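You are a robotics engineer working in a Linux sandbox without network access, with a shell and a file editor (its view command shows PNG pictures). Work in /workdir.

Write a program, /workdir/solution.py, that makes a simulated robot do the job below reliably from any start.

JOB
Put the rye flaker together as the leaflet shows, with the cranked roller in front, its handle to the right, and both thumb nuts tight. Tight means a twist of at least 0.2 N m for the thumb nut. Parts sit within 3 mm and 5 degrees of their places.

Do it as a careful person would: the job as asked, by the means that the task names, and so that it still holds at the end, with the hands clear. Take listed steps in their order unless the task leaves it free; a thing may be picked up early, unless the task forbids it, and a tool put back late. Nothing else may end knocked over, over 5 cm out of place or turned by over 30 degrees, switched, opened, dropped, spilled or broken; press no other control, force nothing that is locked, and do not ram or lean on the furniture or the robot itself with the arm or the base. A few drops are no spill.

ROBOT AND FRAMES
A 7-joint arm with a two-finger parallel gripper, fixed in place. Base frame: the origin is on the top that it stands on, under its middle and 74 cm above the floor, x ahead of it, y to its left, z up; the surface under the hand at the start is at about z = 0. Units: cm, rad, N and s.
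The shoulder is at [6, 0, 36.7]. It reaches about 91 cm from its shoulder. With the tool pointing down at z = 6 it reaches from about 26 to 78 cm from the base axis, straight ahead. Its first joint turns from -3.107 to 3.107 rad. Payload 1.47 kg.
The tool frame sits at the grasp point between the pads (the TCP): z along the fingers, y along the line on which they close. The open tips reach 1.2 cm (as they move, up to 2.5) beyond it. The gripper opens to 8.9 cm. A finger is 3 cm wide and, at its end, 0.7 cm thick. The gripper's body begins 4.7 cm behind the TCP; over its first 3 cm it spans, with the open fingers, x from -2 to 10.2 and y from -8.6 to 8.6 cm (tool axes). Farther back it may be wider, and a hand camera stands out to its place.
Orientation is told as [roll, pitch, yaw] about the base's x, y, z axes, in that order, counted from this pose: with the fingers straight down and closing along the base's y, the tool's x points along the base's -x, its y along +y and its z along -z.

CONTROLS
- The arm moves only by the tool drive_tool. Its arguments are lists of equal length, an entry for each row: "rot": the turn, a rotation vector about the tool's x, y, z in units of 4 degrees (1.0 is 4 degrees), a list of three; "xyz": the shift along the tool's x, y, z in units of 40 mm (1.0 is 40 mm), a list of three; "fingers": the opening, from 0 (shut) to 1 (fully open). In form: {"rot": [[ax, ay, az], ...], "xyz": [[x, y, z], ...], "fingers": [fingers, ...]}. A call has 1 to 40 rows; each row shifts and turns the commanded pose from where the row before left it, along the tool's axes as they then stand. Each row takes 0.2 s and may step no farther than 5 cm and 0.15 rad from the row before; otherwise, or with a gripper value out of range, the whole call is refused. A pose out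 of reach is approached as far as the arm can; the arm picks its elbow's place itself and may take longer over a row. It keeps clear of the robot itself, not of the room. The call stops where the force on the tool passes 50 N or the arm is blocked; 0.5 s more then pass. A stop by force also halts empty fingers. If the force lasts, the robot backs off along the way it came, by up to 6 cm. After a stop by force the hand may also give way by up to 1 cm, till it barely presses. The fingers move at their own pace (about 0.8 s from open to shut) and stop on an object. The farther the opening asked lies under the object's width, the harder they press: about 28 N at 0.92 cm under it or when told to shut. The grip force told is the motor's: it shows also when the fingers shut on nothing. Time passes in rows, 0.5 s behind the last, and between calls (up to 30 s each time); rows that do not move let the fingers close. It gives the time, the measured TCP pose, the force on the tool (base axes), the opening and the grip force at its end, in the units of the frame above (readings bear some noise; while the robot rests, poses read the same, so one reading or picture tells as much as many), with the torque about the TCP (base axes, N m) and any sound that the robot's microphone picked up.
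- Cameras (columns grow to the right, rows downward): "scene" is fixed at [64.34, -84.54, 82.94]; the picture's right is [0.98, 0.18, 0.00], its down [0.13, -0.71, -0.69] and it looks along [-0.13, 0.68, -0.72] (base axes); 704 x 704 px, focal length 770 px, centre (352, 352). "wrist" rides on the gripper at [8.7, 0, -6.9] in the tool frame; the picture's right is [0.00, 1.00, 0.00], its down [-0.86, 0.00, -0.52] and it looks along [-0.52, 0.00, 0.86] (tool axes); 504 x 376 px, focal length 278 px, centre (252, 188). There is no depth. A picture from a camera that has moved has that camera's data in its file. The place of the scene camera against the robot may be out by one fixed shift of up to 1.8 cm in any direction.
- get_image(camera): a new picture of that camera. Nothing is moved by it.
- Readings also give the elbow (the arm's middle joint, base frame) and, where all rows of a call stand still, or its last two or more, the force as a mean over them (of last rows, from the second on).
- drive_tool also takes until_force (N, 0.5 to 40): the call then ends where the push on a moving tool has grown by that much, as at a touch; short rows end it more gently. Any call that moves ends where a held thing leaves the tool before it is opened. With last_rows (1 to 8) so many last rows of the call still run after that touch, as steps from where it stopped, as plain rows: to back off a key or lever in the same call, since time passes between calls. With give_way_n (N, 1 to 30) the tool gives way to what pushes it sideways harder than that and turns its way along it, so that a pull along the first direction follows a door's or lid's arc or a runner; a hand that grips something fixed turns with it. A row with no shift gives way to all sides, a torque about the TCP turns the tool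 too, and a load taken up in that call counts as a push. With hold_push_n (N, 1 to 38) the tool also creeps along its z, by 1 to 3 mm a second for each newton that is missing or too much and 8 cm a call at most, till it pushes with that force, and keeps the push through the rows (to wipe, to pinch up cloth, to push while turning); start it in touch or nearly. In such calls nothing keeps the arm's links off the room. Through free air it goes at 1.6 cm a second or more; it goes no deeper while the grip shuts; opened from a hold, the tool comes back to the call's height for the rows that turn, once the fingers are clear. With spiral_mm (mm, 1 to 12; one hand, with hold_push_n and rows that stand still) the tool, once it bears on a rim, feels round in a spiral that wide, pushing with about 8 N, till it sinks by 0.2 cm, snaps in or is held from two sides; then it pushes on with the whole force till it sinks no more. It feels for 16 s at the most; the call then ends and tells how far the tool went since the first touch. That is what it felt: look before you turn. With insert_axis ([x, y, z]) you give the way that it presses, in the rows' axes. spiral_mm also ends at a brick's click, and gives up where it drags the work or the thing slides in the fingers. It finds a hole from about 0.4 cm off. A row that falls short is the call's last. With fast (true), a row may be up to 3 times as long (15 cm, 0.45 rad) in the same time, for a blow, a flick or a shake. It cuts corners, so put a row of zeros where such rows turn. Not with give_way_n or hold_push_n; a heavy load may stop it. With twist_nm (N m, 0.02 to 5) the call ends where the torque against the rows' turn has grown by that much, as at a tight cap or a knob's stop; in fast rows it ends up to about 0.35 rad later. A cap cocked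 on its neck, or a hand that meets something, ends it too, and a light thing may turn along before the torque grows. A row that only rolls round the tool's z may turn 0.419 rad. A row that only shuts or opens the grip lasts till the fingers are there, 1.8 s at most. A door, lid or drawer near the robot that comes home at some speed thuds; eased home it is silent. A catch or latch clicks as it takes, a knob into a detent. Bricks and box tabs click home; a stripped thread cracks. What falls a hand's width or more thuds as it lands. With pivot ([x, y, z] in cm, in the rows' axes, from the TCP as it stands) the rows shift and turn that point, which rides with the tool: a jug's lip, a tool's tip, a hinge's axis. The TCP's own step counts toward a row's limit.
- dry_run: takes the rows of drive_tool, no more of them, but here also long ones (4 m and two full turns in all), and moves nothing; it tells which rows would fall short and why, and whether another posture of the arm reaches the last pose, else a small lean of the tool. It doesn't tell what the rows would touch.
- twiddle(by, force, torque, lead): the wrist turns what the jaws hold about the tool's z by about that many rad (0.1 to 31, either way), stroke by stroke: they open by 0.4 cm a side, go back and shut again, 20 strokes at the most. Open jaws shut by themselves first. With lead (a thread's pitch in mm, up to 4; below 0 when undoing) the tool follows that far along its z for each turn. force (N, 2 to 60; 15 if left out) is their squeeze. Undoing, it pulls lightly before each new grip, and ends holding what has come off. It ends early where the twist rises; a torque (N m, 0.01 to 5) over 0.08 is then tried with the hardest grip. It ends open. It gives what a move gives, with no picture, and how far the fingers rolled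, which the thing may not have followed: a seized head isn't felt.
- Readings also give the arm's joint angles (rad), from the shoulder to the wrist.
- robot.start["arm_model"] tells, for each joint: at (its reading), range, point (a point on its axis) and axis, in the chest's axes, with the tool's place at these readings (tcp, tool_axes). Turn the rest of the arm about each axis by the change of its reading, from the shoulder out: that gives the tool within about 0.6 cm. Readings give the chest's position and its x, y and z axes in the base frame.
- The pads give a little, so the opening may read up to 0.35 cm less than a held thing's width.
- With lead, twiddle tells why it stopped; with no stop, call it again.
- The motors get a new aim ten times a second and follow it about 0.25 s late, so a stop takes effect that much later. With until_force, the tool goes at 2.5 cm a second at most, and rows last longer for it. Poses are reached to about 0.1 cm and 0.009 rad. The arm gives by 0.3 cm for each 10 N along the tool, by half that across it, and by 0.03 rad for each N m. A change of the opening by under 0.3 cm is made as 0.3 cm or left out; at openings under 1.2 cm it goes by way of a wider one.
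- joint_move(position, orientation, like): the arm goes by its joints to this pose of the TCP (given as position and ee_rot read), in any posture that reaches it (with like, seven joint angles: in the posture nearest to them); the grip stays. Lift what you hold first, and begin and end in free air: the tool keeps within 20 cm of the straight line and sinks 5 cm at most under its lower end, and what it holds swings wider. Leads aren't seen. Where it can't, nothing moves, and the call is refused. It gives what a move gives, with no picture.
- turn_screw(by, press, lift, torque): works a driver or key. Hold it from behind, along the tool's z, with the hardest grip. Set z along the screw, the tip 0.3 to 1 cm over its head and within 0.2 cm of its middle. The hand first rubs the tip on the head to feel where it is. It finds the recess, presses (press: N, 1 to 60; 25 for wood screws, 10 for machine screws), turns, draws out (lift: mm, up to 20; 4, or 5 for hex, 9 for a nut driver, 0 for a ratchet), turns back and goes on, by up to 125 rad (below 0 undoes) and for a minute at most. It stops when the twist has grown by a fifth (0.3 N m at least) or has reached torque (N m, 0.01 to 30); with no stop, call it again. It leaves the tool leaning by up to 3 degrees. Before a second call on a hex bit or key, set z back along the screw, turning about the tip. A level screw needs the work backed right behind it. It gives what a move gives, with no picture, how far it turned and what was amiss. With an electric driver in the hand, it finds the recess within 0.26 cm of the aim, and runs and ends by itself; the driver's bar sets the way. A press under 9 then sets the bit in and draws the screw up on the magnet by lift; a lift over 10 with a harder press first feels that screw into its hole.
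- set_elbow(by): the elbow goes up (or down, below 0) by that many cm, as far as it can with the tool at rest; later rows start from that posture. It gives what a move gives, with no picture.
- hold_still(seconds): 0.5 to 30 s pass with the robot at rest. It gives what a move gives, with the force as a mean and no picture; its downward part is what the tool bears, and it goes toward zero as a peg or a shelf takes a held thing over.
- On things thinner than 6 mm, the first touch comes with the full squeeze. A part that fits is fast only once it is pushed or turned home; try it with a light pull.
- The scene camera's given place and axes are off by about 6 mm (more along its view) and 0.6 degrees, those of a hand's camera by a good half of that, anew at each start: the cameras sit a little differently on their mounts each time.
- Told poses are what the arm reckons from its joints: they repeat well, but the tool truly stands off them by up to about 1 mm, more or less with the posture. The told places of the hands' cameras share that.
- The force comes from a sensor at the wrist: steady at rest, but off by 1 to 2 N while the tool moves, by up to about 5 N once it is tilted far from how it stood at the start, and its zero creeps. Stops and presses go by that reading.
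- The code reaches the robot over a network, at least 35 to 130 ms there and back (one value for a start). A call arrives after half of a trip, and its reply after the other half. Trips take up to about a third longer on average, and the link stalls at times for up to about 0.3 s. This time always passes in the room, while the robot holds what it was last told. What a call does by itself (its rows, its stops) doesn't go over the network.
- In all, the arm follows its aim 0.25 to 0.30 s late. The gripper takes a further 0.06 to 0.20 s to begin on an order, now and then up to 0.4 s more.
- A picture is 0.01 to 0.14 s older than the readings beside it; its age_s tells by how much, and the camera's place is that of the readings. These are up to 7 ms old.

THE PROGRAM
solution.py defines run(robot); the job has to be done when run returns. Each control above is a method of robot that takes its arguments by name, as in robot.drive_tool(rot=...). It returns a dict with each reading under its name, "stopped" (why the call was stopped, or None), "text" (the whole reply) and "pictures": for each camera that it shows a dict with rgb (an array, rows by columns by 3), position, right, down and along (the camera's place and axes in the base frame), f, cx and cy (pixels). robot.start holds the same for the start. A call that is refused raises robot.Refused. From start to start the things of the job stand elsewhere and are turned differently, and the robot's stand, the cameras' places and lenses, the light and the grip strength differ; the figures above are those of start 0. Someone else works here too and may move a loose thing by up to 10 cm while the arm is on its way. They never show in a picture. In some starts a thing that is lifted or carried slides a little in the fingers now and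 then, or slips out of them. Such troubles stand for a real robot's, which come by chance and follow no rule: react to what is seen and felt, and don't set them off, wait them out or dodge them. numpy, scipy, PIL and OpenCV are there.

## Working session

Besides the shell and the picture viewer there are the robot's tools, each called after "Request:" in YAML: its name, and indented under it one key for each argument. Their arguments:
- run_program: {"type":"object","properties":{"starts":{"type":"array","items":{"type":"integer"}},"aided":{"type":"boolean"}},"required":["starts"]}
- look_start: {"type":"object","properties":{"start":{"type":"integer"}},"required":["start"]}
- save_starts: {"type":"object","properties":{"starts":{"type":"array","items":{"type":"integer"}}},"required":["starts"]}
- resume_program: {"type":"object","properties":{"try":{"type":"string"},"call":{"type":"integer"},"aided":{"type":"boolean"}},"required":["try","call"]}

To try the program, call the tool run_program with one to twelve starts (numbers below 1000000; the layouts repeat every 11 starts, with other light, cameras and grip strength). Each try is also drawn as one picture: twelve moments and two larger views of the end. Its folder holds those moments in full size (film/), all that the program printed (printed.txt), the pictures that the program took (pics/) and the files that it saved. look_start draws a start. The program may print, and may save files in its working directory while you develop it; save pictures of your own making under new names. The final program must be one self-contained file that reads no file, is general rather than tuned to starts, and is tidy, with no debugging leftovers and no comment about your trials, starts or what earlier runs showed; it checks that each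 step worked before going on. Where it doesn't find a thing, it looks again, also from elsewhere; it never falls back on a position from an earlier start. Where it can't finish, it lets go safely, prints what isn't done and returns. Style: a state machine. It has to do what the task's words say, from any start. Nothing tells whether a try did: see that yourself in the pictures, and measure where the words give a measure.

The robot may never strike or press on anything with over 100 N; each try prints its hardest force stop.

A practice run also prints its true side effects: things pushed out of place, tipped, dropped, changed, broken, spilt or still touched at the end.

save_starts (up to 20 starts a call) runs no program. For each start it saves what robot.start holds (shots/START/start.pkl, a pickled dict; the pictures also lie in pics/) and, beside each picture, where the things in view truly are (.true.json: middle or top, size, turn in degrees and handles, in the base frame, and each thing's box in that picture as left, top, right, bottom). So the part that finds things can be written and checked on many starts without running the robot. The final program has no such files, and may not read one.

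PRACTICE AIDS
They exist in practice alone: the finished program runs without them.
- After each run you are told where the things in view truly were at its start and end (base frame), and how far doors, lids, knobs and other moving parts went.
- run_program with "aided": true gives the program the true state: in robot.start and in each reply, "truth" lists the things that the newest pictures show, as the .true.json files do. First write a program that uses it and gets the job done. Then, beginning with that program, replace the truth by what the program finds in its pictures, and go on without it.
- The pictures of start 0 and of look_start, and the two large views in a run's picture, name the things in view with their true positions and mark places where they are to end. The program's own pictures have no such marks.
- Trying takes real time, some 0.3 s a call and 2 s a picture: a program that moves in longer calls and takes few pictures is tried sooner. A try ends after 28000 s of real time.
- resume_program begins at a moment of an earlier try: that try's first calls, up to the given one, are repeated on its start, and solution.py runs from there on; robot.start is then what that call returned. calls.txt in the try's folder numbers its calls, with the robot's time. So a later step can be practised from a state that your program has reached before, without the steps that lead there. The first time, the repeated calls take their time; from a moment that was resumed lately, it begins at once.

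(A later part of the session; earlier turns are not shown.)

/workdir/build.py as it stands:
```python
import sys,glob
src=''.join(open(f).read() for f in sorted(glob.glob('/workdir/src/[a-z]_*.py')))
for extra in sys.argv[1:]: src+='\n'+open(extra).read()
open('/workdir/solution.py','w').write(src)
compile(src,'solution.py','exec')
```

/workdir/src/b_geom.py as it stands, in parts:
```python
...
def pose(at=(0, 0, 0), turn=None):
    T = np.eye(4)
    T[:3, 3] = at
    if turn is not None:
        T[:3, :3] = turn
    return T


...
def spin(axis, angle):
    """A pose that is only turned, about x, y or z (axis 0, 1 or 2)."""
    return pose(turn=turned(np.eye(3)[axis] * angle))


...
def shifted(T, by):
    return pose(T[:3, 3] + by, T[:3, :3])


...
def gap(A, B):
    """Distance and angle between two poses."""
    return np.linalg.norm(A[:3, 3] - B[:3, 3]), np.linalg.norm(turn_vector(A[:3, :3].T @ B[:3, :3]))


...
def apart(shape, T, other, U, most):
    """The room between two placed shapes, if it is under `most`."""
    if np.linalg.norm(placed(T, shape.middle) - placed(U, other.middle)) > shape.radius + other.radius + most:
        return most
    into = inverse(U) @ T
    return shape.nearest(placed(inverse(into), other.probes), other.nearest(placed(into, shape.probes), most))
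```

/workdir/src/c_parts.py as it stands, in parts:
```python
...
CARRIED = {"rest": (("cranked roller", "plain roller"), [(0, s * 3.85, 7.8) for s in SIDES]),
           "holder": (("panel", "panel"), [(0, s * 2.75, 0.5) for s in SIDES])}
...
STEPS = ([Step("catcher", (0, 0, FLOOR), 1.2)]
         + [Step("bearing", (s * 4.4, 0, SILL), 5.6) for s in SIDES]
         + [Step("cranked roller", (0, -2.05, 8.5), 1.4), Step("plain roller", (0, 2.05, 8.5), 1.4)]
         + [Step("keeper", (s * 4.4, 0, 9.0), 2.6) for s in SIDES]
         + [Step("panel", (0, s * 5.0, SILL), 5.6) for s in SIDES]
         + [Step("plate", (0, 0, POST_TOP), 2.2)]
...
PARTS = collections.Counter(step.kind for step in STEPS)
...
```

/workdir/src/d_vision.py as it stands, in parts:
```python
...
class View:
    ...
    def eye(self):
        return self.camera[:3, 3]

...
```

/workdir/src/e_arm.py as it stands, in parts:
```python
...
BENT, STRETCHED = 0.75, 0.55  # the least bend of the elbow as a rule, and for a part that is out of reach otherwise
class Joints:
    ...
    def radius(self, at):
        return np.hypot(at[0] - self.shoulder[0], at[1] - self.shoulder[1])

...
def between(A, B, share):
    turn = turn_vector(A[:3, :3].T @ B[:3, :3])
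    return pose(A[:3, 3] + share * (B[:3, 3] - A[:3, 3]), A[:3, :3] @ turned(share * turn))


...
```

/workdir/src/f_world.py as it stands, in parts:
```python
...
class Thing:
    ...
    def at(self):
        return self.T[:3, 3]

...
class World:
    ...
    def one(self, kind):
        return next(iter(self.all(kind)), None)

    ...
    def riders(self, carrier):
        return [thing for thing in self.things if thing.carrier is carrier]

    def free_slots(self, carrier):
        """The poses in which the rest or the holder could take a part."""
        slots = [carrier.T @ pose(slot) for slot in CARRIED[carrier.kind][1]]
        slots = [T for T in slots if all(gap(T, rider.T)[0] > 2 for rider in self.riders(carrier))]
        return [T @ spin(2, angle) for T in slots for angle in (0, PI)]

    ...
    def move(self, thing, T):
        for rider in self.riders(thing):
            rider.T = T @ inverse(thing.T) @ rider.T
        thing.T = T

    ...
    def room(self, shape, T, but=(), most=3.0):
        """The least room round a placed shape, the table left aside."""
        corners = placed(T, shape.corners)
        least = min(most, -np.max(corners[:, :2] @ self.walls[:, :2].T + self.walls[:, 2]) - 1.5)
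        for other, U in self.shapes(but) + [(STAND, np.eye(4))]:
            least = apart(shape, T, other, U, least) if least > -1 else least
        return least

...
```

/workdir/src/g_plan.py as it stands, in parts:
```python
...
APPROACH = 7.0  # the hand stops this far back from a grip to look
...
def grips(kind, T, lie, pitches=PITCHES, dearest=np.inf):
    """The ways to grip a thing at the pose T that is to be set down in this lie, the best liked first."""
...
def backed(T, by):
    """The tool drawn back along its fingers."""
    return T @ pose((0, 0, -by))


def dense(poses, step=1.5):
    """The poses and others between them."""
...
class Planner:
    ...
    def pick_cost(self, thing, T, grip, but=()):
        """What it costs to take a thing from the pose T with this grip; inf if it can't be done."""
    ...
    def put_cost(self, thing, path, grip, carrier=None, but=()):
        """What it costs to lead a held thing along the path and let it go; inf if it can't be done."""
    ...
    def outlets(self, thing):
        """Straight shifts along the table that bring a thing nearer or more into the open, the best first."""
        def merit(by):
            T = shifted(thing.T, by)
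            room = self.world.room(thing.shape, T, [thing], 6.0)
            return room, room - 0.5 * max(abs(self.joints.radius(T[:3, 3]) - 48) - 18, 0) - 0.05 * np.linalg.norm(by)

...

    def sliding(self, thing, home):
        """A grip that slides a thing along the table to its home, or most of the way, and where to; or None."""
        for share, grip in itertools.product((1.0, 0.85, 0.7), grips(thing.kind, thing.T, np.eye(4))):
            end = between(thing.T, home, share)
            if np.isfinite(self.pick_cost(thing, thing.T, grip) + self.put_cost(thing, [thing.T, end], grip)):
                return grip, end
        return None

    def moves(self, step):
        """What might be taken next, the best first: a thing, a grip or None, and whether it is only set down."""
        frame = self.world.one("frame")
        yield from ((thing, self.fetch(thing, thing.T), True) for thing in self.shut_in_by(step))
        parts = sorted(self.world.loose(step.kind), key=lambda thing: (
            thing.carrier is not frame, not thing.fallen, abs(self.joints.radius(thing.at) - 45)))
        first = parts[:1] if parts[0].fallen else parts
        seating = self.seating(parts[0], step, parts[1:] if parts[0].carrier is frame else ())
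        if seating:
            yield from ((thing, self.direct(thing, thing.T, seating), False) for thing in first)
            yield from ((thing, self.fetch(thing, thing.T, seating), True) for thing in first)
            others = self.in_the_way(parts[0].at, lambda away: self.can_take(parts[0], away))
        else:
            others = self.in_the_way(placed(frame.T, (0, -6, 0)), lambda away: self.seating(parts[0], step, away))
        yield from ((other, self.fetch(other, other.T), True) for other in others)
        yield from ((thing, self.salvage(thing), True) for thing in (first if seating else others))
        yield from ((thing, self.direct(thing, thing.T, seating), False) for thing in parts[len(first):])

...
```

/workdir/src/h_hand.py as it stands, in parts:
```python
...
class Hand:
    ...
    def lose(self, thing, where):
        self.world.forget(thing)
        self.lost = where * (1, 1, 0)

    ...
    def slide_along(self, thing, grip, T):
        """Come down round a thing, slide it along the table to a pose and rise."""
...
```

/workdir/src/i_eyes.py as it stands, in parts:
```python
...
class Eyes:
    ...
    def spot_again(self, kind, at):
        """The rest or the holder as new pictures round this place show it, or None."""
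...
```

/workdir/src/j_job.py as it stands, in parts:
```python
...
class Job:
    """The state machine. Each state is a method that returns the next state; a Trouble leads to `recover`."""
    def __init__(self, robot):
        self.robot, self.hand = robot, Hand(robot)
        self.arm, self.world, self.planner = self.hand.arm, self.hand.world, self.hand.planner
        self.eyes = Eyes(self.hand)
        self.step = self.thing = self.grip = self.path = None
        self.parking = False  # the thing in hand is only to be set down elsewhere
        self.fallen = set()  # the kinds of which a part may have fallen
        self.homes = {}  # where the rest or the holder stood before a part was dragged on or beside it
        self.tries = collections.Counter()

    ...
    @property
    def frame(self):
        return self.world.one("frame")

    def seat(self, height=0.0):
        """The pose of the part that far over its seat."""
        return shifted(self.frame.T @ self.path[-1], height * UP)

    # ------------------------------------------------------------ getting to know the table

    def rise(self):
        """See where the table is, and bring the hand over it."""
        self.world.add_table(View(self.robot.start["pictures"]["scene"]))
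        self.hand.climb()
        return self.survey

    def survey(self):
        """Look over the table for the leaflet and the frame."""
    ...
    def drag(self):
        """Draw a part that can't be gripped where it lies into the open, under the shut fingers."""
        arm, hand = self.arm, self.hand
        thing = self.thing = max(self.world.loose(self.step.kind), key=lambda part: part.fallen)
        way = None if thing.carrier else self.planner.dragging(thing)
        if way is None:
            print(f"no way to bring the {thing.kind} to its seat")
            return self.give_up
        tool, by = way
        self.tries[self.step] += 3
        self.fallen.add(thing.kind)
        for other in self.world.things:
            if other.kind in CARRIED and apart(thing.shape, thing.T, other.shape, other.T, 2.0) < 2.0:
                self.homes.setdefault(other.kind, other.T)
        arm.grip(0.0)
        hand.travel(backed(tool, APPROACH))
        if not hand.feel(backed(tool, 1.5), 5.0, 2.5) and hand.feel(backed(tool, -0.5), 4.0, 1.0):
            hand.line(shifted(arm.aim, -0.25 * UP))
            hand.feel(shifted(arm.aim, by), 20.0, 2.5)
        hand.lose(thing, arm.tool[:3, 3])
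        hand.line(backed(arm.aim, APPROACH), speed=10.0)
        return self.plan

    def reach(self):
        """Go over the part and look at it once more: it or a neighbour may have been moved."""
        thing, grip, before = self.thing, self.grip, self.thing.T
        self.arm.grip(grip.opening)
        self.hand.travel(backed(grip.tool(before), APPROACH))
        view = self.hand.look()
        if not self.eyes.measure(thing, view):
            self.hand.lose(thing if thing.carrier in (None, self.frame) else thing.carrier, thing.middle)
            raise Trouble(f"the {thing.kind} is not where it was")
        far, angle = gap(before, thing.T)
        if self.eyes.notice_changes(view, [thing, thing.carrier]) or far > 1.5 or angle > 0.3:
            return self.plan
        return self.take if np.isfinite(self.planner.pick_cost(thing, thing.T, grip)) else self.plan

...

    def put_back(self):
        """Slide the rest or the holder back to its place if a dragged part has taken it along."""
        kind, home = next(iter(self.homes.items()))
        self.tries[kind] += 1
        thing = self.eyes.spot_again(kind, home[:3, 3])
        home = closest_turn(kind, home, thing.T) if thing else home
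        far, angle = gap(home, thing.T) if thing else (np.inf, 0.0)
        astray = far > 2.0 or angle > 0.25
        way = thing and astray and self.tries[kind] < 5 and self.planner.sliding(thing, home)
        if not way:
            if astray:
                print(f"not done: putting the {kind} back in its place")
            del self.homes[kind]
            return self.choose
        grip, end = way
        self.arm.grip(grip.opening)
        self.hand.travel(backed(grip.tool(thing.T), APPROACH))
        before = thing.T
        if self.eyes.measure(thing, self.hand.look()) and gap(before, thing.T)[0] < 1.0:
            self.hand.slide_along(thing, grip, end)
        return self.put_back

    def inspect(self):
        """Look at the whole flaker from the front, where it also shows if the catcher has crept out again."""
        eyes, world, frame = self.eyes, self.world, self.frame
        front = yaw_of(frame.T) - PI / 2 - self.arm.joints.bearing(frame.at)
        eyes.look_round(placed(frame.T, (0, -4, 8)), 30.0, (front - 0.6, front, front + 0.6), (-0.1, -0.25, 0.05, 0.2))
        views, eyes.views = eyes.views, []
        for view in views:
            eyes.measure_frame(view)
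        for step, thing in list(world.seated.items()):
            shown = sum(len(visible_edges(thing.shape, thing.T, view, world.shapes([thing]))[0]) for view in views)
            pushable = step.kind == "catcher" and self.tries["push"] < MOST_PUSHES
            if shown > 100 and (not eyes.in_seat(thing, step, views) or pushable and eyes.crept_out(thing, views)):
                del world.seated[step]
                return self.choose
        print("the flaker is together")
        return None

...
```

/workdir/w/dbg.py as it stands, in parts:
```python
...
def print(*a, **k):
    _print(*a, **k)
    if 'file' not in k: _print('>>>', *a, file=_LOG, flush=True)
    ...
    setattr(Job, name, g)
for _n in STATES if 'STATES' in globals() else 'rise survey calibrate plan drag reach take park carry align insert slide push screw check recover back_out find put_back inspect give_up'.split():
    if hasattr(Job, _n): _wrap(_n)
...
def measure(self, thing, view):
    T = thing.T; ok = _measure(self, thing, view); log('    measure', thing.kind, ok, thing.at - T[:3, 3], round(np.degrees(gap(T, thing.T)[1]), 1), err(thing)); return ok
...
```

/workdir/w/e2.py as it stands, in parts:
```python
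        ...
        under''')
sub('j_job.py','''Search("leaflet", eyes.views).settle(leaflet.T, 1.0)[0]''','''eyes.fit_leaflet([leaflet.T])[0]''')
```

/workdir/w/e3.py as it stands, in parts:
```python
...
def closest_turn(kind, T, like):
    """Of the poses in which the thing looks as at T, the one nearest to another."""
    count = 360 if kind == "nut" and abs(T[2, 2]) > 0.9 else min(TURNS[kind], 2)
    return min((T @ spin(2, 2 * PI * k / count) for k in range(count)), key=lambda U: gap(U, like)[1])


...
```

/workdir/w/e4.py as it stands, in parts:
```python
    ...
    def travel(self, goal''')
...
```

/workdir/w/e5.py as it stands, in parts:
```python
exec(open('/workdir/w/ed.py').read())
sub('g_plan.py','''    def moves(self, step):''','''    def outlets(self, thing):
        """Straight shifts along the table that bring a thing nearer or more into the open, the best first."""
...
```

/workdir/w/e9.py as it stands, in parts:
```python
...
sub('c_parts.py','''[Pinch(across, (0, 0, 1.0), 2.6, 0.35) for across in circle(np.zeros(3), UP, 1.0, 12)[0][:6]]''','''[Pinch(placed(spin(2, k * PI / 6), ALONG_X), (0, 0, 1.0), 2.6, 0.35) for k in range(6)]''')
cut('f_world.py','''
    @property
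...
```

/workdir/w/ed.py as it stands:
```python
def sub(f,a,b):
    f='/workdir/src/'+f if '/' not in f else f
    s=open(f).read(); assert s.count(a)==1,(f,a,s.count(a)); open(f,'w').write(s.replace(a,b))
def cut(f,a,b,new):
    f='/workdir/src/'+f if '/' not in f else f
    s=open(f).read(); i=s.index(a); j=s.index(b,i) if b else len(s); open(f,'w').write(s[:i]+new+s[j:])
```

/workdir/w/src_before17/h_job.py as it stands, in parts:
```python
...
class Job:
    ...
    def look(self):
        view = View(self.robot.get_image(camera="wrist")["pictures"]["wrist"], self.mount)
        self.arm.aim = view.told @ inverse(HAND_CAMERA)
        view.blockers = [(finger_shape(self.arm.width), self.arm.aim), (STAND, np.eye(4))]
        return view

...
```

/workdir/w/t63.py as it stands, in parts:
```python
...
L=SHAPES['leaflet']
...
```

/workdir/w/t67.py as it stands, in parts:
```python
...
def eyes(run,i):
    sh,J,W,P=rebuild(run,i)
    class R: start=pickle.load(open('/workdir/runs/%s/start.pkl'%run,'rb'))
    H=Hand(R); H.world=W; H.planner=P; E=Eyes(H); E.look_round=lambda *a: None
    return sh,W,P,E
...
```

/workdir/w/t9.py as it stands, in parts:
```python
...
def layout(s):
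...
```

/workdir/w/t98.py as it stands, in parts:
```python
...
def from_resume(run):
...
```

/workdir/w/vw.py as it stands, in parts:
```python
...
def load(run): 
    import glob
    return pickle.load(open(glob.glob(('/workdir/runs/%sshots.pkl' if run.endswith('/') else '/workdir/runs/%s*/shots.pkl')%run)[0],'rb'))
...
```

View /workdir/w/a.png

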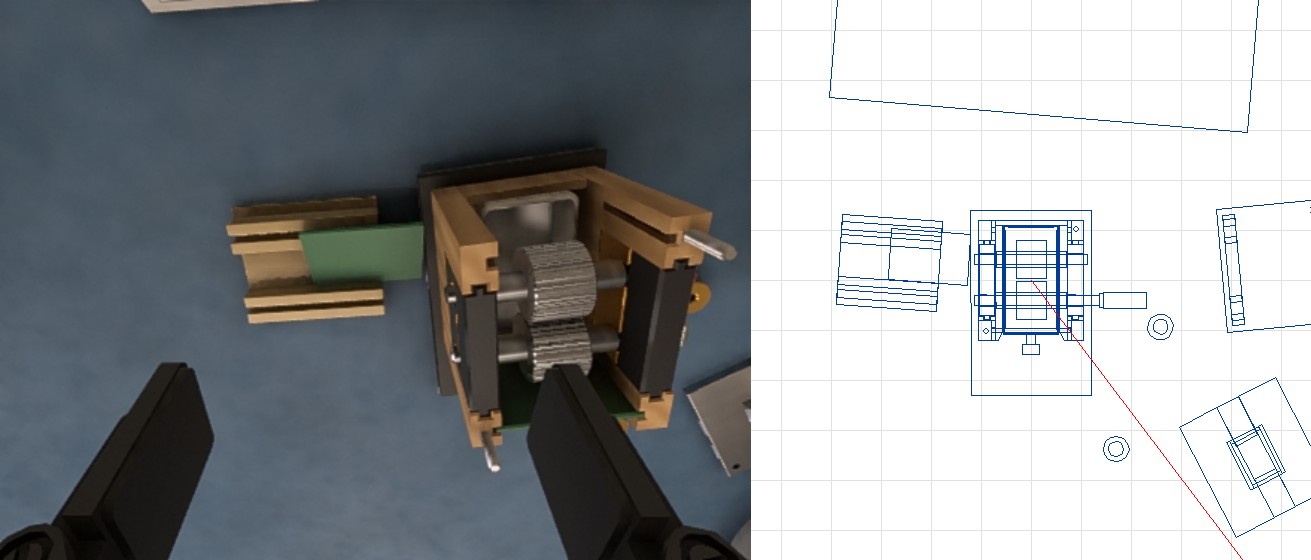

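```bash
cd /workdir && python3 - <<'EOF'
exec(open('w/ed.py').read())
sub('f_world.py','''    def free_slots(self, carrier):
''','''    def carriers_near(self, thing, far):
        """The rest and the holder, if they are so near to a thing; the nearer first."""
        rooms = {other: apart(thing.shape, thing.T, other.shape, other.T, far)
                 for other in self.things if other.kind in CARRIED}
        return sorted((other for other in rooms if rooms[other] < far), key=rooms.get)

    def free_slots(self, carrier):
''')
sub('g_plan.py','room = self.world.room(thing.shape, T, [thing], 6.0)','room = self.world.room(thing.shape, T, [thing, *self.world.riders(thing)], 6.0)')
cut('g_plan.py','    def sliding(self','    def moves(self','''    def sliding(self, thing, ends, but=()):
        """A grip that slides a thing along the table, and the first of these poses that it can go to; or None."""
        usable = [grip for grip in grips(thing.kind, thing.T, np.eye(4))
                  if np.isfinite(self.pick_cost(thing, thing.T, grip))]
        for end, grip in itertools.product(ends, usable[:12]):
            if np.isfinite(self.put_cost(thing, [thing.T, end], grip, but=(*but, *self.world.riders(thing)))):
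                return grip, end
        return None

''')
sub('j_job.py','''        self.homes = {}  # where the rest or the holder stood before a part was dragged on or beside it
''','''        self.homes = {}  # where the rest or the holder stood before the hand may have shifted it
''')
sub('j_job.py','''        if way is None:
            print(f"no way to bring the {thing.kind} to its seat")
            return self.give_up
        tool, by = way
        self.tries[self.step] += 3
        self.fallen.add(thing.kind)
        for other in self.world.things:
            if other.kind in CARRIED and apart(thing.shape, thing.T, other.shape, other.T, 2.0) < 2.0:
                self.homes.setdefault(other.kind, other.T)
''','''        self.tries[self.step] += 3
        if way is None:
            return self.make_room
        tool, by = way
        self.fallen.add(thing.kind)
        for carrier in self.world.carriers_near(thing, 2.0):
            self.homes.setdefault(carrier.kind, carrier.T)
''')
sub('j_job.py','''    def reach(self):
''','''    def make_room(self):
        """Slide the rest or the holder into the open where it keeps the fingers from a part."""
        planner, thing = self.planner, self.thing
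        for carrier in self.world.carriers_near(thing, 5.0):
            if way := planner.sliding(carrier, [shifted(carrier.T, by) for by in planner.outlets(carrier)], [thing]):
                self.homes.setdefault(carrier.kind, carrier.T)
                self.shift(carrier, *way)
                if not thing.carrier:  # it may have come along, or dropped off
                    self.fallen.add(thing.kind)
                    self.hand.lose(thing, (thing.middle + carrier.at) / 2)
                return self.plan
        print(f"no way to bring the {thing.kind} to its seat")
        return self.give_up

    def reach(self):
''')
sub('j_job.py','''    # ------------------------------------------------------------ getting to know the table
''','''    def shift(self, carrier, grip, end):
        """Go over the rest or the holder and, if it is still there, slide it to this pose."""
        before = carrier.T
        self.arm.grip(grip.opening)
        self.hand.travel(backed(grip.tool(before), APPROACH))
        if self.eyes.measure(carrier, self.hand.look()) and gap(before, carrier.T)[0] < 1.0:
            self.hand.slide_along(carrier, grip, end)

    # ------------------------------------------------------------ getting to know the table
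''')
cut('j_job.py','    def put_back(self','    def inspect(self','''    def put_back(self):
        """Slide the rest or the holder back if it was shifted, or has come along with a dragged part."""
        kind, home = self.homes.popitem()
        self.tries[kind] += 1
        carrier = self.eyes.spot_again(kind, home[:3, 3])
        if carrier:
            home = closest_turn(kind, home, carrier.T)
            far, angle = gap(home, carrier.T)
            if far < 2.0 and angle < 0.25:
                return self.choose
            way = self.planner.sliding(carrier, [between(carrier.T, home, share) for share in (1.0, 0.85, 0.7)])
            if way and self.tries[kind] < 5:
                self.homes[kind] = home
                self.shift(carrier, *way)
                return self.put_back
        print(f"not done: putting the {kind} back in its place")
        return self.choose

''')
sub('w/dbg.py','plan drag reach','plan drag make_room reach')
EOF
awk 'length>120' src/*.py
cat > w/t99.py <<'EOF'
exec(open('/workdir/w/t98.py').read().split("if __name__")[0])
J,W,P=from_resume('060_start138'); L=pickle.load(open('w/t98.pkl','rb'))
W.move(W.one('holder'),dict(L)['holder']); t=Thing(*L[-1]); t.fallen=t.propped=True; W.things.append(t); J.low[3]=STRETCHED
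for c in W.carriers_near(t,5):
    t0=time.time(); o=P.outlets(c); way=P.sliding(c,[shifted(c.T,by) for by in o],[t]); print(c.kind,len(o),way and (way[0].tool(c.T)[:3,3],way[0].tool(c.T)[:3,2],way[1][:3,3]-c.at),time.time()-t0)
EOF
python3 w/t99.py && python3 build.py w/dbg.py w/resume.py
```

```text
holder 64 (array([ 55.58, -38.1 ,   3.33]), array([ 0., -0., -1.]), array([11.2,  4.3,  0. ])) 1.4744117259979248
```

Request:
resume_program:
  try: "056_start138"
  call: 318

```text
start 138: the program ran to its end; ended at 1485 s after 414 calls; force stops 0; side effects: none; picture: runs/061_start138/film.png
truly, at the start (base frame, cm): flaker frame middle [38.0, -32.8, 6.9], turned -175.0 degrees; enamel catcher middle [70.1, -37.6, 1.7], turned 58.0 degrees; bronze bearing middle [33.1, -16.2, 1.5], turned -1.0 degrees; black keeper middle [32.0, -7.0, 1.3], turned 139.0 degrees; green panel middle [52.5, -32.6, 3.3], turned 180.0 degrees; bronze bearing middle [72.4, -25.7, 1.5], turned -123.0 degrees; black keeper middle [33.2, -47.5, 1.3], turned 114.0 degrees; green panel middle [52.5, -38.1, 3.3], turned 180.0 degrees; cranked roller middle [10.2, -35.6, 5.4], turned -170.0 degrees; plain roller middle [14.5, -42.7, 7.8], turned -170.0 degrees; top plate middle [14.1, -19.4, 1.1], turned 33.0 degrees; copper hopper middle [-3.8, -35.6, 3.6], turned -178.0 degrees; thumb nut middle [28.1, -19.0, 0.8], turned 79.0 degrees; thumb nut middle [24.8, -31.6, 0.8], turned -77.0 degrees; roller rest middle [13.8, -38.9, 4.0], turned -170.0 degrees; panel holder middle [52.5, -35.3, 1.1], turned 180.0 degrees
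truly, at the end (base frame, cm): flaker frame middle [38.0, -32.8, 6.9], turned -175.0 degrees; enamel catcher middle [38.0, -34.1, 3.1], turned -175.0 degrees; bronze bearing middle [42.6, -34.7, 7.5], turned -175.0 degrees; black keeper middle [33.8, -35.5, 10.3], turned -175.0 degrees; bronze bearing middle [33.8, -35.5, 7.5], turned 5.0 degrees; black keeper middle [42.5, -34.7, 10.3], turned -174.0 degrees; green panel middle [37.7, -30.1, 8.8], turned 5.0 degrees; cranked roller middle [35.0, -33.4, 6.1], turned -175.0 degrees; plain roller middle [38.4, -37.1, 8.5], turned 5.0 degrees; top plate middle [38.1, -35.1, 12.7], turned -174.0 degrees; copper hopper middle [38.1, -35.1, 16.0], turned 5.0 degrees; thumb nut middle [34.2, -40.6, 13.2], turned -119.0 degrees; thumb nut middle [42.2, -29.6, 13.2], turned -23.0 degrees; panel holder middle [52.4, -35.4, 1.1], turned -179.0 degrees; roller rest middle [13.8, -38.8, 4.0], turned -170.0 degrees; leaflet middle [38.7, -61.1, 13.3], turned -180.0 degrees
trouble: the nut has left the fingers
trouble: the nut has left the fingers
the flaker is together
```

```bash
cd /workdir && L=runs/061_start138/log.txt; grep -v "    fit " $L | awk '/== make_room/{p=1} /== reach panel/{if(p&&n++>0)exit} p' | cut -c1-190 | head -70; echo ......; grep -v "    fit " $L | awk '/== put_back/{p=1} /== inspect/{exit} p' | cut -c1-170; grep "^==" $L | awk '{printf "%s ",$2}'
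```

```text
== make_room panel panel
16 drive 1  t 625.7 [ 49.86 -36.01  20.84] F [-0.7 -0.2 -0.2] w 4.12 0.1 q   
17 joint 0  t 630.5 [ 55.57 -38.07  12.28] F [-0.4  0.  -0.1] w 4.12 0.1 q [-0.6  0.8 -0.   1.5  0.   0.8  2.4]  
18 drive 2  t 631.5 [ 55.52 -38.14  10.28] F [-0.7 -0.1 -0.6] w 4.12 0.0 q   
19 picture 5
    measure holder True [-0.05  0.01 -0.  ] 0.1 
20 drive 14 {'until_force': 5.0} t 635.4 [ 55.55 -38.12   3.29] F [-1.  -0.3 -0.2] w 4.12 0.1 q   
21 drive 1  t 636.7 [ 55.56 -38.12   3.3 ] F [-1.   0.2 -0.2] w 2.12 27.9 q   
22 drive 25 {'until_force': 12.0} t 642.3 [ 66.71 -33.75   3.31] F [-0.9 -0.1 -0.4] w 2.12 27.9 q   
23 drive 1  t 643.6 [ 66.71 -33.76   3.31] F [-0.7 -0.1 -0.4] w 3.04 0.2 q   
24 drive 6  t 645.4 [ 66.67 -33.82  10.28] F [-0.6  0.  -0.4] w 3.04 0.1 q   
== plan panel panel
    grip tilt 61 w 2.6 cost 0.00 park False at [ 48.5  -33.92   0.63]
== find panel panel
25 drive 1  t 646.9 [ 66.67 -33.8   10.26] F [-0.3 -0.1 -0.3] w 8.88 0.0 q   
26 drive 1  t 647.8 [ 66.66 -33.67  12.15] F [-0.5  0.1 -0.7] w 8.88 0.1 q   
27 joint 0  t 651.6 [ 59.71 -36.13  26.29] F [-0.6 -0.2 -0.4] w 8.88 0.1 q [-0.6  0.6 -0.   1.4  0.   1.  -0. ]  
28 picture 6
29 drive 1  t 652.6 [ 59.71 -36.14  26.29] F [-0.7  0.  -0.4] w 8.88 0.1 q   
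30 joint 0  t 655.3 [ 53.63 -37.21  26.34] F [-0.5  0.1 -0.3] w 8.88 0.0 q [-0.6  0.5 -0.   1.5 -0.1  1.1  1.6]  
31 picture 7
32 drive 1  t 656.2 [ 53.64 -37.19  26.34] F [-0.4  0.1 -0.2] w 8.88 0.0 q   
33 joint 0  t 660.7 [ 58.41 -30.13  26.3 ] F [-0.6 -0.4  0. ] w 8.88 0.0 q [-0.6  0.5  0.   1.5  0.1  1.1 -1.6]  
34 picture 8
    among holder 0.72 [ 63.67 -31.05   0.01] up 1.00
    among holder 0.72 [ 63.67 -31.05   0.01] up 1.00
    among panel 0.50 [ 59.19 -35.47   0.2 ] up 0.00
35 drive 1  t 670.2 [ 58.4  -30.14  26.29] F [-0.5 -0.4  0.2] w 8.88 0.1 q   
36 joint 0  t 674.0 [ 59.61 -34.88  20.82] F [-0.4  0.  -0.2] w 8.88 0.1 q [-0.5  0.6 -0.1  1.5 -0.1  0.9  0.9]  
37 picture 9
38 drive 1  t 674.9 [ 59.61 -34.88  20.83] F [-0.4 -0.1 -0.2] w 8.88 0.1 q   
39 joint 0  t 677.9 [ 61.38 -31.94  20.86] F [-0.6 -0.2 -0.3] w 8.88 0.0 q [-0.6  0.6  0.1  1.5  0.1  0.9 -0.9]  
40 picture 10
    among panel 0.54 [ 60.6  -34.62   0.2 ] up 0.00
   cpu 12.1
    leaflet [ 39.1 -51.6] -179 | frame [ 38.26 -35.09] -174 | rest [ 13.86 -38.84] 10 | cranked roller [ 38.05 -33.02] -174 | plain roller [ 38.44 -37.1 ] -174 | holder [ 63.67 -31.05] 1 | p
== plan panel panel
    grip tilt 10 w 7.9 cost 2.97 park True at [ 59.65 -29.55   0.6 ]
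== reach panel panel
41 drive 1  t 683.3 [ 61.41 -31.89  20.84] F [-0.7 -0.1 -0.4] w 8.88 0.1 q   
42 joint 0  t 685.4 [ 59.71 -30.64  10.92] F [-0.3 -0.1 -0.3] w 8.88 0.1 q [-0.4  0.7 -0.1  1.7 -0.2  0.7 -2. ]  
43 picture 11
    measure panel True [-0.07 -0.04 -0.03] 1.8 
== take panel panel
44 drive 1  t 686.4 [ 59.8  -31.24   9.42] F [-0.6  0.2 -0.3] w 8.88 0.1 q   
45 drive 3 {'until_force': 5.0} t 687.6 [ 59.8  -31.52   7.91] F [-0.3  0.3 -0.5] w 8.88 0.0 q   
46 picture 12
47 drive 9 {'until_force': 5.0} t 690.2 [ 59.7  -32.06   3.87] F [-0.6  0.2 -0.1] w 8.88 0.2 q   
48 drive 1  t 691.5 [ 59.72 -32.06   3.91] F [-0.5  0.2  0.5] w 7.96 27.7 q   
49 drive 2  t 692.5 [ 59.72 -32.06   3.91] F [-0.4  0.4  0.6] w 7.96 27.4 q   
50 picture 13
51 drive 3  t 694.0 [ 59.79 -32.03   6.16] F [-0.1 -0.2 -0.6] w 7.96 27.8 q   
== park panel panel
52 drive 3  t 695.7 [ 59.85 -32.13  12.16] F [-1.1  0.2 -0.8] w 7.96 27.4 q   
53 joint 0  t 697.0 [ 58.27 -14.83  13.13] F [-1.2 -0.2 -0.7] w 7.92 27.2 q [-0.4  0.6  0.1  1.7  0.2  1.  -2.4]  
54 drive 4  t 698.5 [ 58.25 -14.83   7.09] F [-0.8  0.  -0.9] w 7.92 28.2 q   
55 drive 3  t 699.8 [ 58.25 -14.83   7.11] F [-0.8  0.1 -0.9] w 7.92 27.4 q   
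56 picture 14
    hold SLID 
57 drive 3  t 701.3 [ 58.3  -14.89   5.63] F [-1.2  0.  -0.8] w 7.92 27.7 q   
58 drive 11 {'until_force': 4.0} t 704.3 [ 58.4  -15.02   2.08] F [-1.1 -0.1  0.1] w 7.92 28.0 q  stopped in row 11: the force on the tool changed by as much as was asked; the commanded po 
59 drive 1  t 705.5 [ 58.29 -14.94   2.07] F [-0.9  0.1  0. ] w 8.8 0.1 q   
60 drive 1  t 706.4 [ 58.29 -14.94   2.06] F [-1.1  0.  -0.2] w 8.8 0.0 q   
61 drive 7  t 708.5 [ 58.33 -14.97   9.05] F [-1.3  0.2 -0.5] w 8.8 0.0 q   
== plan panel panel
    grip tilt 38 w 7.9 cost 4.72 park True at [ 57.18 -11.32   0.2 ]
......
== put_back None hopper
385 drive 1  t 1441.9 [ 38.21 -35.08  26.33] F [-0.3 -0.1 -0.2] w 8.88 0.1 q   
386 joint 0  t 1446.5 [ 52.69 -41.02  30.11] F [-0.3  0.1 -0.3] w 8.88 0.0 q [-0.6  0.5 -0.1  1.5 -0.   1.1  0.9]  
387 picture 74
388 drive 1  t 1447.5 [ 52.68 -41.01  30.09] F [-0.3 -0.1 -0.4] w 8.88 0.0 q   
389 joint 0  t 1450.4 [ 57.98 -34.07  30.07] F [-0.6  0.1 -0.7] w 8.88 0.2 q [-0.6  0.5  0.   1.5  0.1  1.1 -0.9]  
390 picture 75
    among holder 0.89 [ 63.71 -31.04   0.  ] up 1.00
391 drive 1  t 1452.9 [ 57.99 -34.07  30.09] F [-0.5  0.  -0.6] w 4.16 0.0 q   
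392 joint 0  t 1454.3 [ 63.83 -33.79  12.27] F [-0.4  0.3 -0.3] w 4.16 0.1 q [-0.5  0.9 -0.   1.2  0.   1.  -0.6]  
393 drive 2  t 1455.4 [ 63.79 -33.82  10.25] F [-0.3 -0.2 -0.1] w 4.16 0.1 q   
394 picture 76
    measure holder True [-0.05  0.04 -0.01] 0.0 
395 drive 14 {'until_force': 5.0} t 1459.2 [ 63.67 -33.83   3.37] F [-0.4  0.2 -0.3] w 4.16 0.0 q   
396 drive 1  t 1460.4 [ 63.67 -33.83   3.36] F [-0.5  0.2 -0.1] w 2.12 27.4 q   
397 drive 24 {'until_force': 12.0} t 1465.9 [ 52.46 -38.13   3.34] F [-0.3  0.2 -0.1] w 2.12 28.0 q   
398 drive 1  t 1467.0 [ 52.46 -38.13   3.34] F [-0.3  0.  -0.1] w 3.04 0.0 q   
399 drive 6  t 1468.8 [ 52.5  -38.16  10.31] F [-0.6 -0.3 -0.3] w 3.04 0.0 q   
== put_back None hopper
400 drive 1  t 1470.3 [ 52.49 -38.15  10.3 ] F [-0.7 -0.1 -0.3] w 8.84 0.1 q   
401 joint 0  t 1473.0 [ 52.67 -41.05  30.11] F [-0.3  0.  -0.6] w 8.84 0.1 q [-0.7  0.5 -0.1  1.5 -0.1  1.1  0.9]  
402 picture 77
403 drive 1  t 1474.0 [ 52.67 -41.03  30.12] F [-0.4 -0.3 -0.5] w 8.84 0.0 q   
404 joint 0  t 1476.8 [ 58.   -34.05  30.14] F [-0.3 -0.1 -0.3] w 8.84 0.0 q [-0.6  0.5  0.   1.5  0.1  1.1 -0.9]  
405 picture 78
    among holder 0.92 [ 52.5 -35.4  -0. ] up 1.00
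find plan drag make_room plan find plan reach take park plan reach take park plan reach take carry align insert check plan reach take carry align insert check plan reach take recover plan find plan reach take carry recover plan find plan reach take park plan reach take park plan reach plan reach take carry align screw check plan reach take carry align screw check plan reach take carry align insert check put_back put_back inspect 
```

View /workdir/runs/061_start138/film.png

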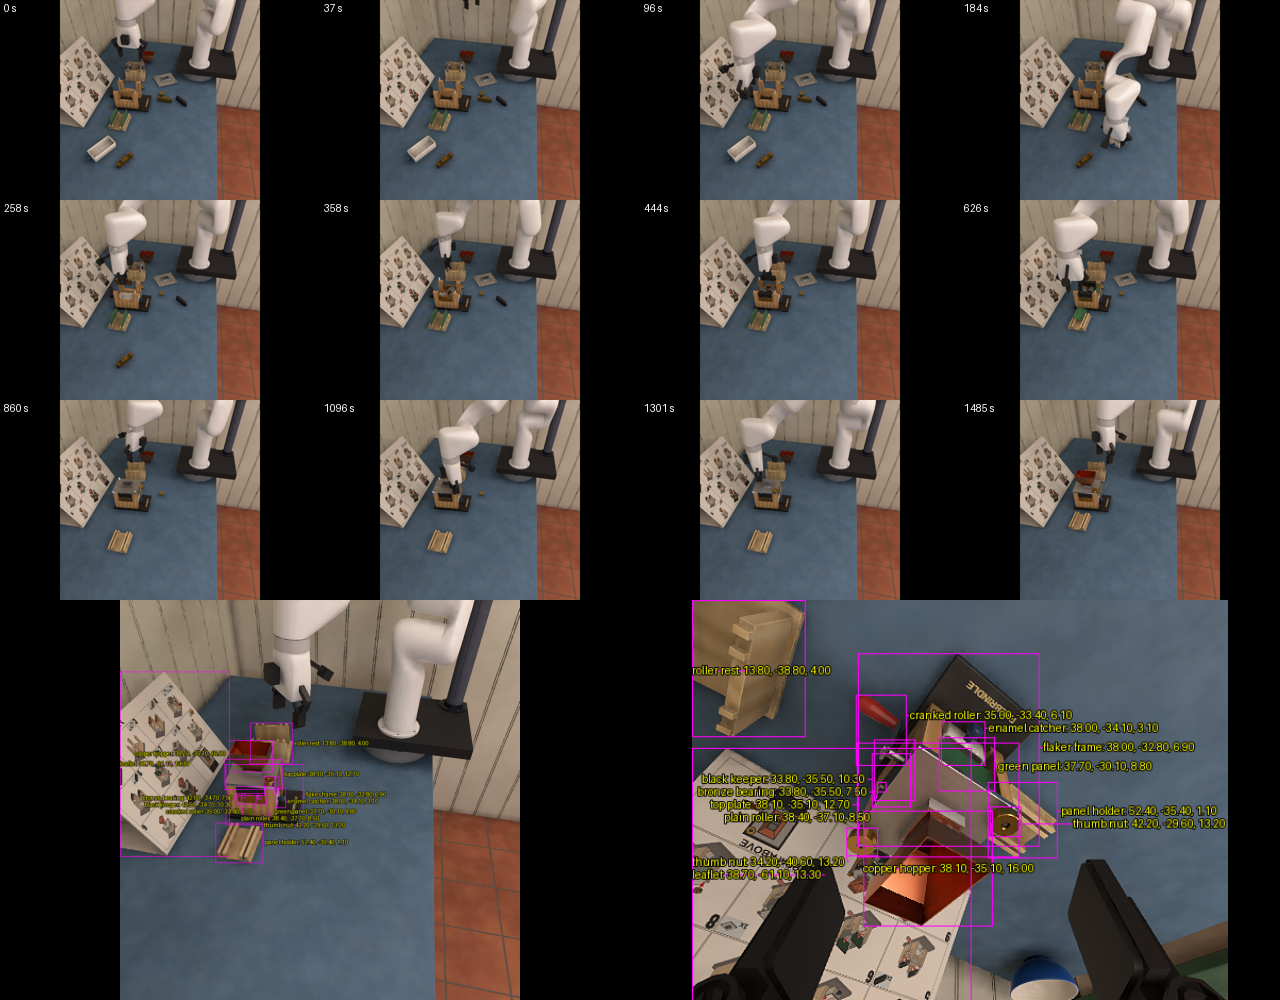

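```bash
cd /workdir && cat w/t9.py | head -40; ls shots | head -20; nproc
```

```text
exec(open('/workdir/w/L.py').read())
def layout(s):
    sh=load('007_start%d/'%s); tr=truths(sh); J=Joints(start(s)); W=World(J); P=Planner(W)
    for p in sh:
        if p['tag']!='scene0': W.add_table(View(p))
    W.things=[Thing(k,T) for k,T in tr]; W.square_walls(); F=W.one('frame'); W.unknown=8.5
    for t in W.things:
        if 'roller' in t.kind: t.carrier=W.one('rest')
        if t.kind=='panel': t.carrier=W.one('holder')
    return J,W,P,F
def go(P,now,goal,width,load):
    q=P.joints.solve(now)
    if q is None: q=P.joints.solve(now,P.joints.solve(shifted(now,-3*UP)))
    if q is None: print('NOQ',end=' '); return goal
    r=P.route(now,q,goal,width,load)
    if r is None:
        J=P.joints; b=(J.bearing(goal[:3,3])+J.bearing(now[:3,3]))/2; M=tool_pose(J.shoulder+placed(spin(2,b),(44,0,0)),b+PI)
        r1=P.route(now,q,M,width,load); r2=P.route(M,J.solve(M),goal,width,load)
        print('detour' if r1 and r2 else 'NOROUTE[%s %s lifts %d %d]'%(bool(r1),bool(r2),len(P.lifts(now,q,width,load)),len(P.lifts(goal,J.solve(goal),width,load))),end=' ')
    elif len(r[0])>2 or len(r[1])>2: print("bend%d,%d"%(len(r[0]),len(r[1])),end=' ')
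    return goal
def do(P,W,F,step,now):
    t0=time.time()
    for rep in range(7):
        r=P.move_for(step)
        if not r:
            t=max(W.loose(step.kind),key=lambda p:p.fallen); w=None if t.carrier else P.dragging(t)
            if not w: break
            print('(DRAG %s)'%w[1][:2],end=' '); go(P,now,backed(w[0],APPROACH),0.0,None); now=backed(shifted(w[0],w[1]),APPROACH); t.T=shifted(t.T,w[1]); continue
        t,g,park=r; go(P,now,backed(g.tool(t.T),APPROACH),g.opening,None); now=shifted(g.tool(t.T),LIFT*UP); t.carrier=None
        if not park: break
        print('(park %s p%.0f w%.1f)'%(t.kind[:4],np.degrees(np.arccos(min(1,-now[2,2]))),g.width),end=' ')
        T,c=P.parking(t,t.T,g,P.seating(t,step) if t.kind==step.kind else ()); go(P,now,g.tool(shifted(T,5*UP)),g.width,(t,g)); t.T,t.carrier=T,c; now=shifted(g.tool(T),7*UP)
    if r and not r[2]:
        c,path=P.way_in(t,P.ways_in(t,step),g); go(P,now,g.tool(F.T@path[0]),g.width,(t,g)); now=shifted(g.tool(F.T@path[-1]),7*UP)
        print('%s p%.0f w%.1f %s%.0fs |'%(step.kind[:4],np.degrees(np.arccos(min(1,-now[2,2]))),g.width,'y%.1f,%.1f '%(path[1][1,3],path[2][1,3]) if step.kind=='catcher' else '',time.time()-t0),end=' ',flush=True)
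    else: t=W.loose(step.kind)[0]; print('%s FAIL %.0fs |'%(step.kind,time.time()-t0),end=' ',flush=True)
    t.T=F.T@pose(step.seat); t.carrier=F; W.seated[step]=t
    return now
if sys.argv[0].endswith('t9.py'):
0
1
10
1000
1001
1002
1003
1004
1005
1006
1007
1008
1009
1010
1011
1012
1013
1014
1015
1016
2
```

```bash
cd /workdir && ls -la runs/007_start*/shots.pkl | head -12; cat > w/t100.py <<'EOF'
exec(open('/workdir/w/t9.py').read().split("if sys.argv[0]")[0])
for s in map(int,sys.argv[1:]):
    J,W,P,F=layout(s); J.low[3]=BENT; out=[]
    for kind in CARRIED:
        c=W.one(kind); o=P.outlets(c); way=P.sliding(c,[shifted(c.T,by) for by in o]); out.append('%s out(%d) %s'%(kind,len(o),way and (way[1][:2,3]-c.at[:2]).round()))
    W.things=[t for t in W.things if t.kind not in PARTS]+[Thing(st.kind,F.T@pose(st.seat),F) for st in STEPS]
    rng=np.random.default_rng(s)
    for kind in CARRIED:
        c=W.one(kind); home=c.T; res=[]
        while len(res)<6:
            a=rng.uniform(0,7); T=shifted(home,rng.uniform(4,12)*np.array([np.cos(a),np.sin(a),0]))@spin(2,rng.uniform(-.6,.6))
            if min(W.room(c.shape,U,[c],1) for U in dense([T,home]))<0.5: 
                if W.room(c.shape,home,[c],1)<0.5: res=['home tight %.2f'%W.room(c.shape,home,[c],1)]; break
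                continue
            c.T=T; way=P.sliding(c,[between(T,home,k) for k in (1,.85,.7)]); res.append(way and round(gap(way[1],home)[0],1))
        c.T=home; out.append('%s back %s'%(kind,' '.join(map(str,res))))
    print(s,' | '.join(out),flush=True)
EOF
(python3 w/t100.py 0 1 2 3 4 5 & python3 w/t100.py 6 7 8 9 10; wait)
```

```text
-rw-r--r-- 1 agent agent 8695065 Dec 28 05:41 runs/007_start0/shots.pkl
-rw-r--r-- 1 agent agent 8694596 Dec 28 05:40 runs/007_start1/shots.pkl
-rw-r--r-- 1 agent agent 9265957 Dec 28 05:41 runs/007_start10/shots.pkl
-rw-r--r-- 1 agent agent 8123427 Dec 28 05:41 runs/007_start2/shots.pkl
-rw-r--r-- 1 agent agent 8695000 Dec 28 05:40 runs/007_start3/shots.pkl
-rw-r--r-- 1 agent agent 8123313 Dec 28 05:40 runs/007_start4/shots.pkl
-rw-r--r-- 1 agent agent 8694070 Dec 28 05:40 runs/007_start5/shots.pkl
-rw-r--r-- 1 agent agent 8694492 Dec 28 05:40 runs/007_start6/shots.pkl
-rw-r--r-- 1 agent agent 8122972 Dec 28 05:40 runs/007_start7/shots.pkl
-rw-r--r-- 1 agent agent 6408792 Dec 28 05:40 runs/007_start8/shots.pkl
-rw-r--r-- 1 agent agent 8123310 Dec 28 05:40 runs/007_start9/shots.pkl
6 rest out(3) [-3. -2.] | holder out(20) [ 3. 12.] | rest back 0.0 0.0 0.0 0.0 0.0 0.0 | holder back 0.0 0.0 0.0 0.0 0.0 0.0
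0 rest out(29) [-3.  0.] | holder out(3) [-11.   4.] | rest back 0.0 0.0 0.0 0.0 0.0 0.0 | holder back 0.0 0.0 0.0 0.0 0.0 0.0
7 rest out(5) [-6. -2.] | holder out(45) [-2. -2.] | rest back 0.0 0.0 0.0 0.0 0.0 0.0 | holder back None 0.0 None 0.0 None None
8 rest out(12) [-5.  3.] | holder out(19) [-3.  0.] | rest back 0.0 0.0 0.0 0.0 0.0 0.0 | holder back 0.0 0.0 0.0 0.0 0.0 0.0
1 rest out(42) [-5.  4.] | holder out(18) [ 6. -0.] | rest back 0.0 0.0 0.0 0.0 0.0 0.0 | holder back 0.0 0.0 0.0 0.0 0.0 0.0
2 rest out(14) [-3. -0.] | holder out(62) [-1.  6.] | rest back 0.0 0.0 0.0 0.0 0.0 0.0 | holder back 0.0 0.0 0.0 0.0 0.0 0.0
9 rest out(108) [-6. -2.] | holder out(29) [ 1. -3.] | rest back None 0.0 0.0 None 0.0 0.0 | holder back 0.0 0.0 0.0 0.0 0.0 0.0
3 rest out(58) [ 1. -9.] | holder out(98) [3. 5.] | rest back 0.0 0.0 0.0 0.0 0.0 0.0 | holder back 0.0 0.0 0.0 0.0 0.0 0.0
10 rest out(51) [  3. -12.] | holder out(12) [3. 0.] | rest back 0.0 0.0 0.0 0.0 0.0 0.0 | holder back 0.0 0.0 0.0 0.0 0.0 0.0
4 rest out(75) [-2.  6.] | holder out(23) [-0.  3.] | rest back 0.0 0.0 0.0 0.0 0.0 0.0 | holder back 0.0 0.0 0.0 0.0 0.0 0.0
5 rest out(0) None | holder out(3) [3. 2.] | rest back 0.0 0.0 0.0 0.0 0.0 0.0 | holder back 0.0 0.0 0.0 0.0 0.0 0.0
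```

```bash
cd /workdir && cat > w/t101.py <<'EOF'
exec(open('/workdir/w/t9.py').read().split("if sys.argv[0]")[0])
for s in map(int,sys.argv[1:]):
    J,W,P,F=layout(s); J.low[3]=BENT
    W.things=[t for t in W.things if t.kind not in PARTS]+[Thing(st.kind,F.T@pose(st.seat),F) for st in STEPS]
    rng=np.random.default_rng(s)
    for kind in CARRIED:
        c=W.one(kind); home=c.T; n=0
        while n<6:
            a=rng.uniform(0,7); T=shifted(home,rng.uniform(4,12)*np.array([np.cos(a),np.sin(a),0]))@spin(2,rng.uniform(-.6,.6))
            if min(W.room(c.shape,U,[c],1) for U in dense([T,home]))<0.5: continue
            n+=1; c.T=T
            if not P.sliding(c,[between(T,home,k) for k in (1,.85,.7)]):
                for bend in (BENT,STRETCHED):
                    J.low[3]=bend; t0=time.time()
                    us=[g for g in grips(kind,T,np.eye(4)) if np.isfinite(P.pick_cost(c,T,g))]
                    ok=[k for k,g in enumerate(us) if np.isfinite(P.put_cost(c,[T,home],g))]
                    print(s,kind,'r %.0f->%.0f'%(J.radius(T[:3,3]),J.radius(home[:3,3])),'bend',bend,len(us),ok[:8],'%.1fs'%(time.time()-t0))
                J.low[3]=BENT
        c.T=home
EOF
(python3 w/t101.py 7 & python3 w/t101.py 9; wait)
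```

```text
7 holder r 83->76 bend 0.75 0 [] 0.2s
7 holder r 83->76 bend 0.55 0 [] 0.1s
7 holder r 72->76 bend 0.75 0 [] 0.3s
7 holder r 72->76 bend 0.55 1 [] 0.3s
7 holder r 80->76 bend 0.75 0 [] 0.2s
7 holder r 80->76 bend 0.55 0 [] 0.2s
7 holder r 76->76 bend 0.75 0 [] 0.2s
7 holder r 76->76 bend 0.55 0 [] 0.2s
9 rest r 79->71 bend 0.75 0 [] 0.0s
9 rest r 79->71 bend 0.55 0 [] 0.0s
9 rest r 81->71 bend 0.75 0 [] 0.0s
9 rest r 81->71 bend 0.55 0 [] 0.0s
```

```bash
cd /workdir && cat > w/shimshift.py <<'EOF'
_did=[]
def _choose(self):
    if not _did:
        _did.append(1); self.step=STEPS[0]; self.thing=self.world.one('catcher'); self.grip=grips('nut',np.eye(4),np.eye(4))[0]
        for kind in CARRIED:
            c=self.world.one(kind); o=self.planner.outlets(c)
            way=self.planner.sliding(c,[shifted(c.T,by)@spin(2,a) for by in o if np.linalg.norm(by)>5 for a in (.5,-.5)]+[shifted(c.T,by) for by in o])
            print(kind,'at',c.at,'to',way and (way[1][:3,3],np.degrees(gap(way[1],c.T)[1])))
            if way: self.homes[kind]=c.T; self.shift(c,*way); self.robot.get_image(camera='wrist')
        self.step=None
    return self.put_back if self.homes else self.inspect
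Job.choose=_choose
EOF
python3 build.py w/dbg.py w/shimshift.py
```

```text
(no output)
```

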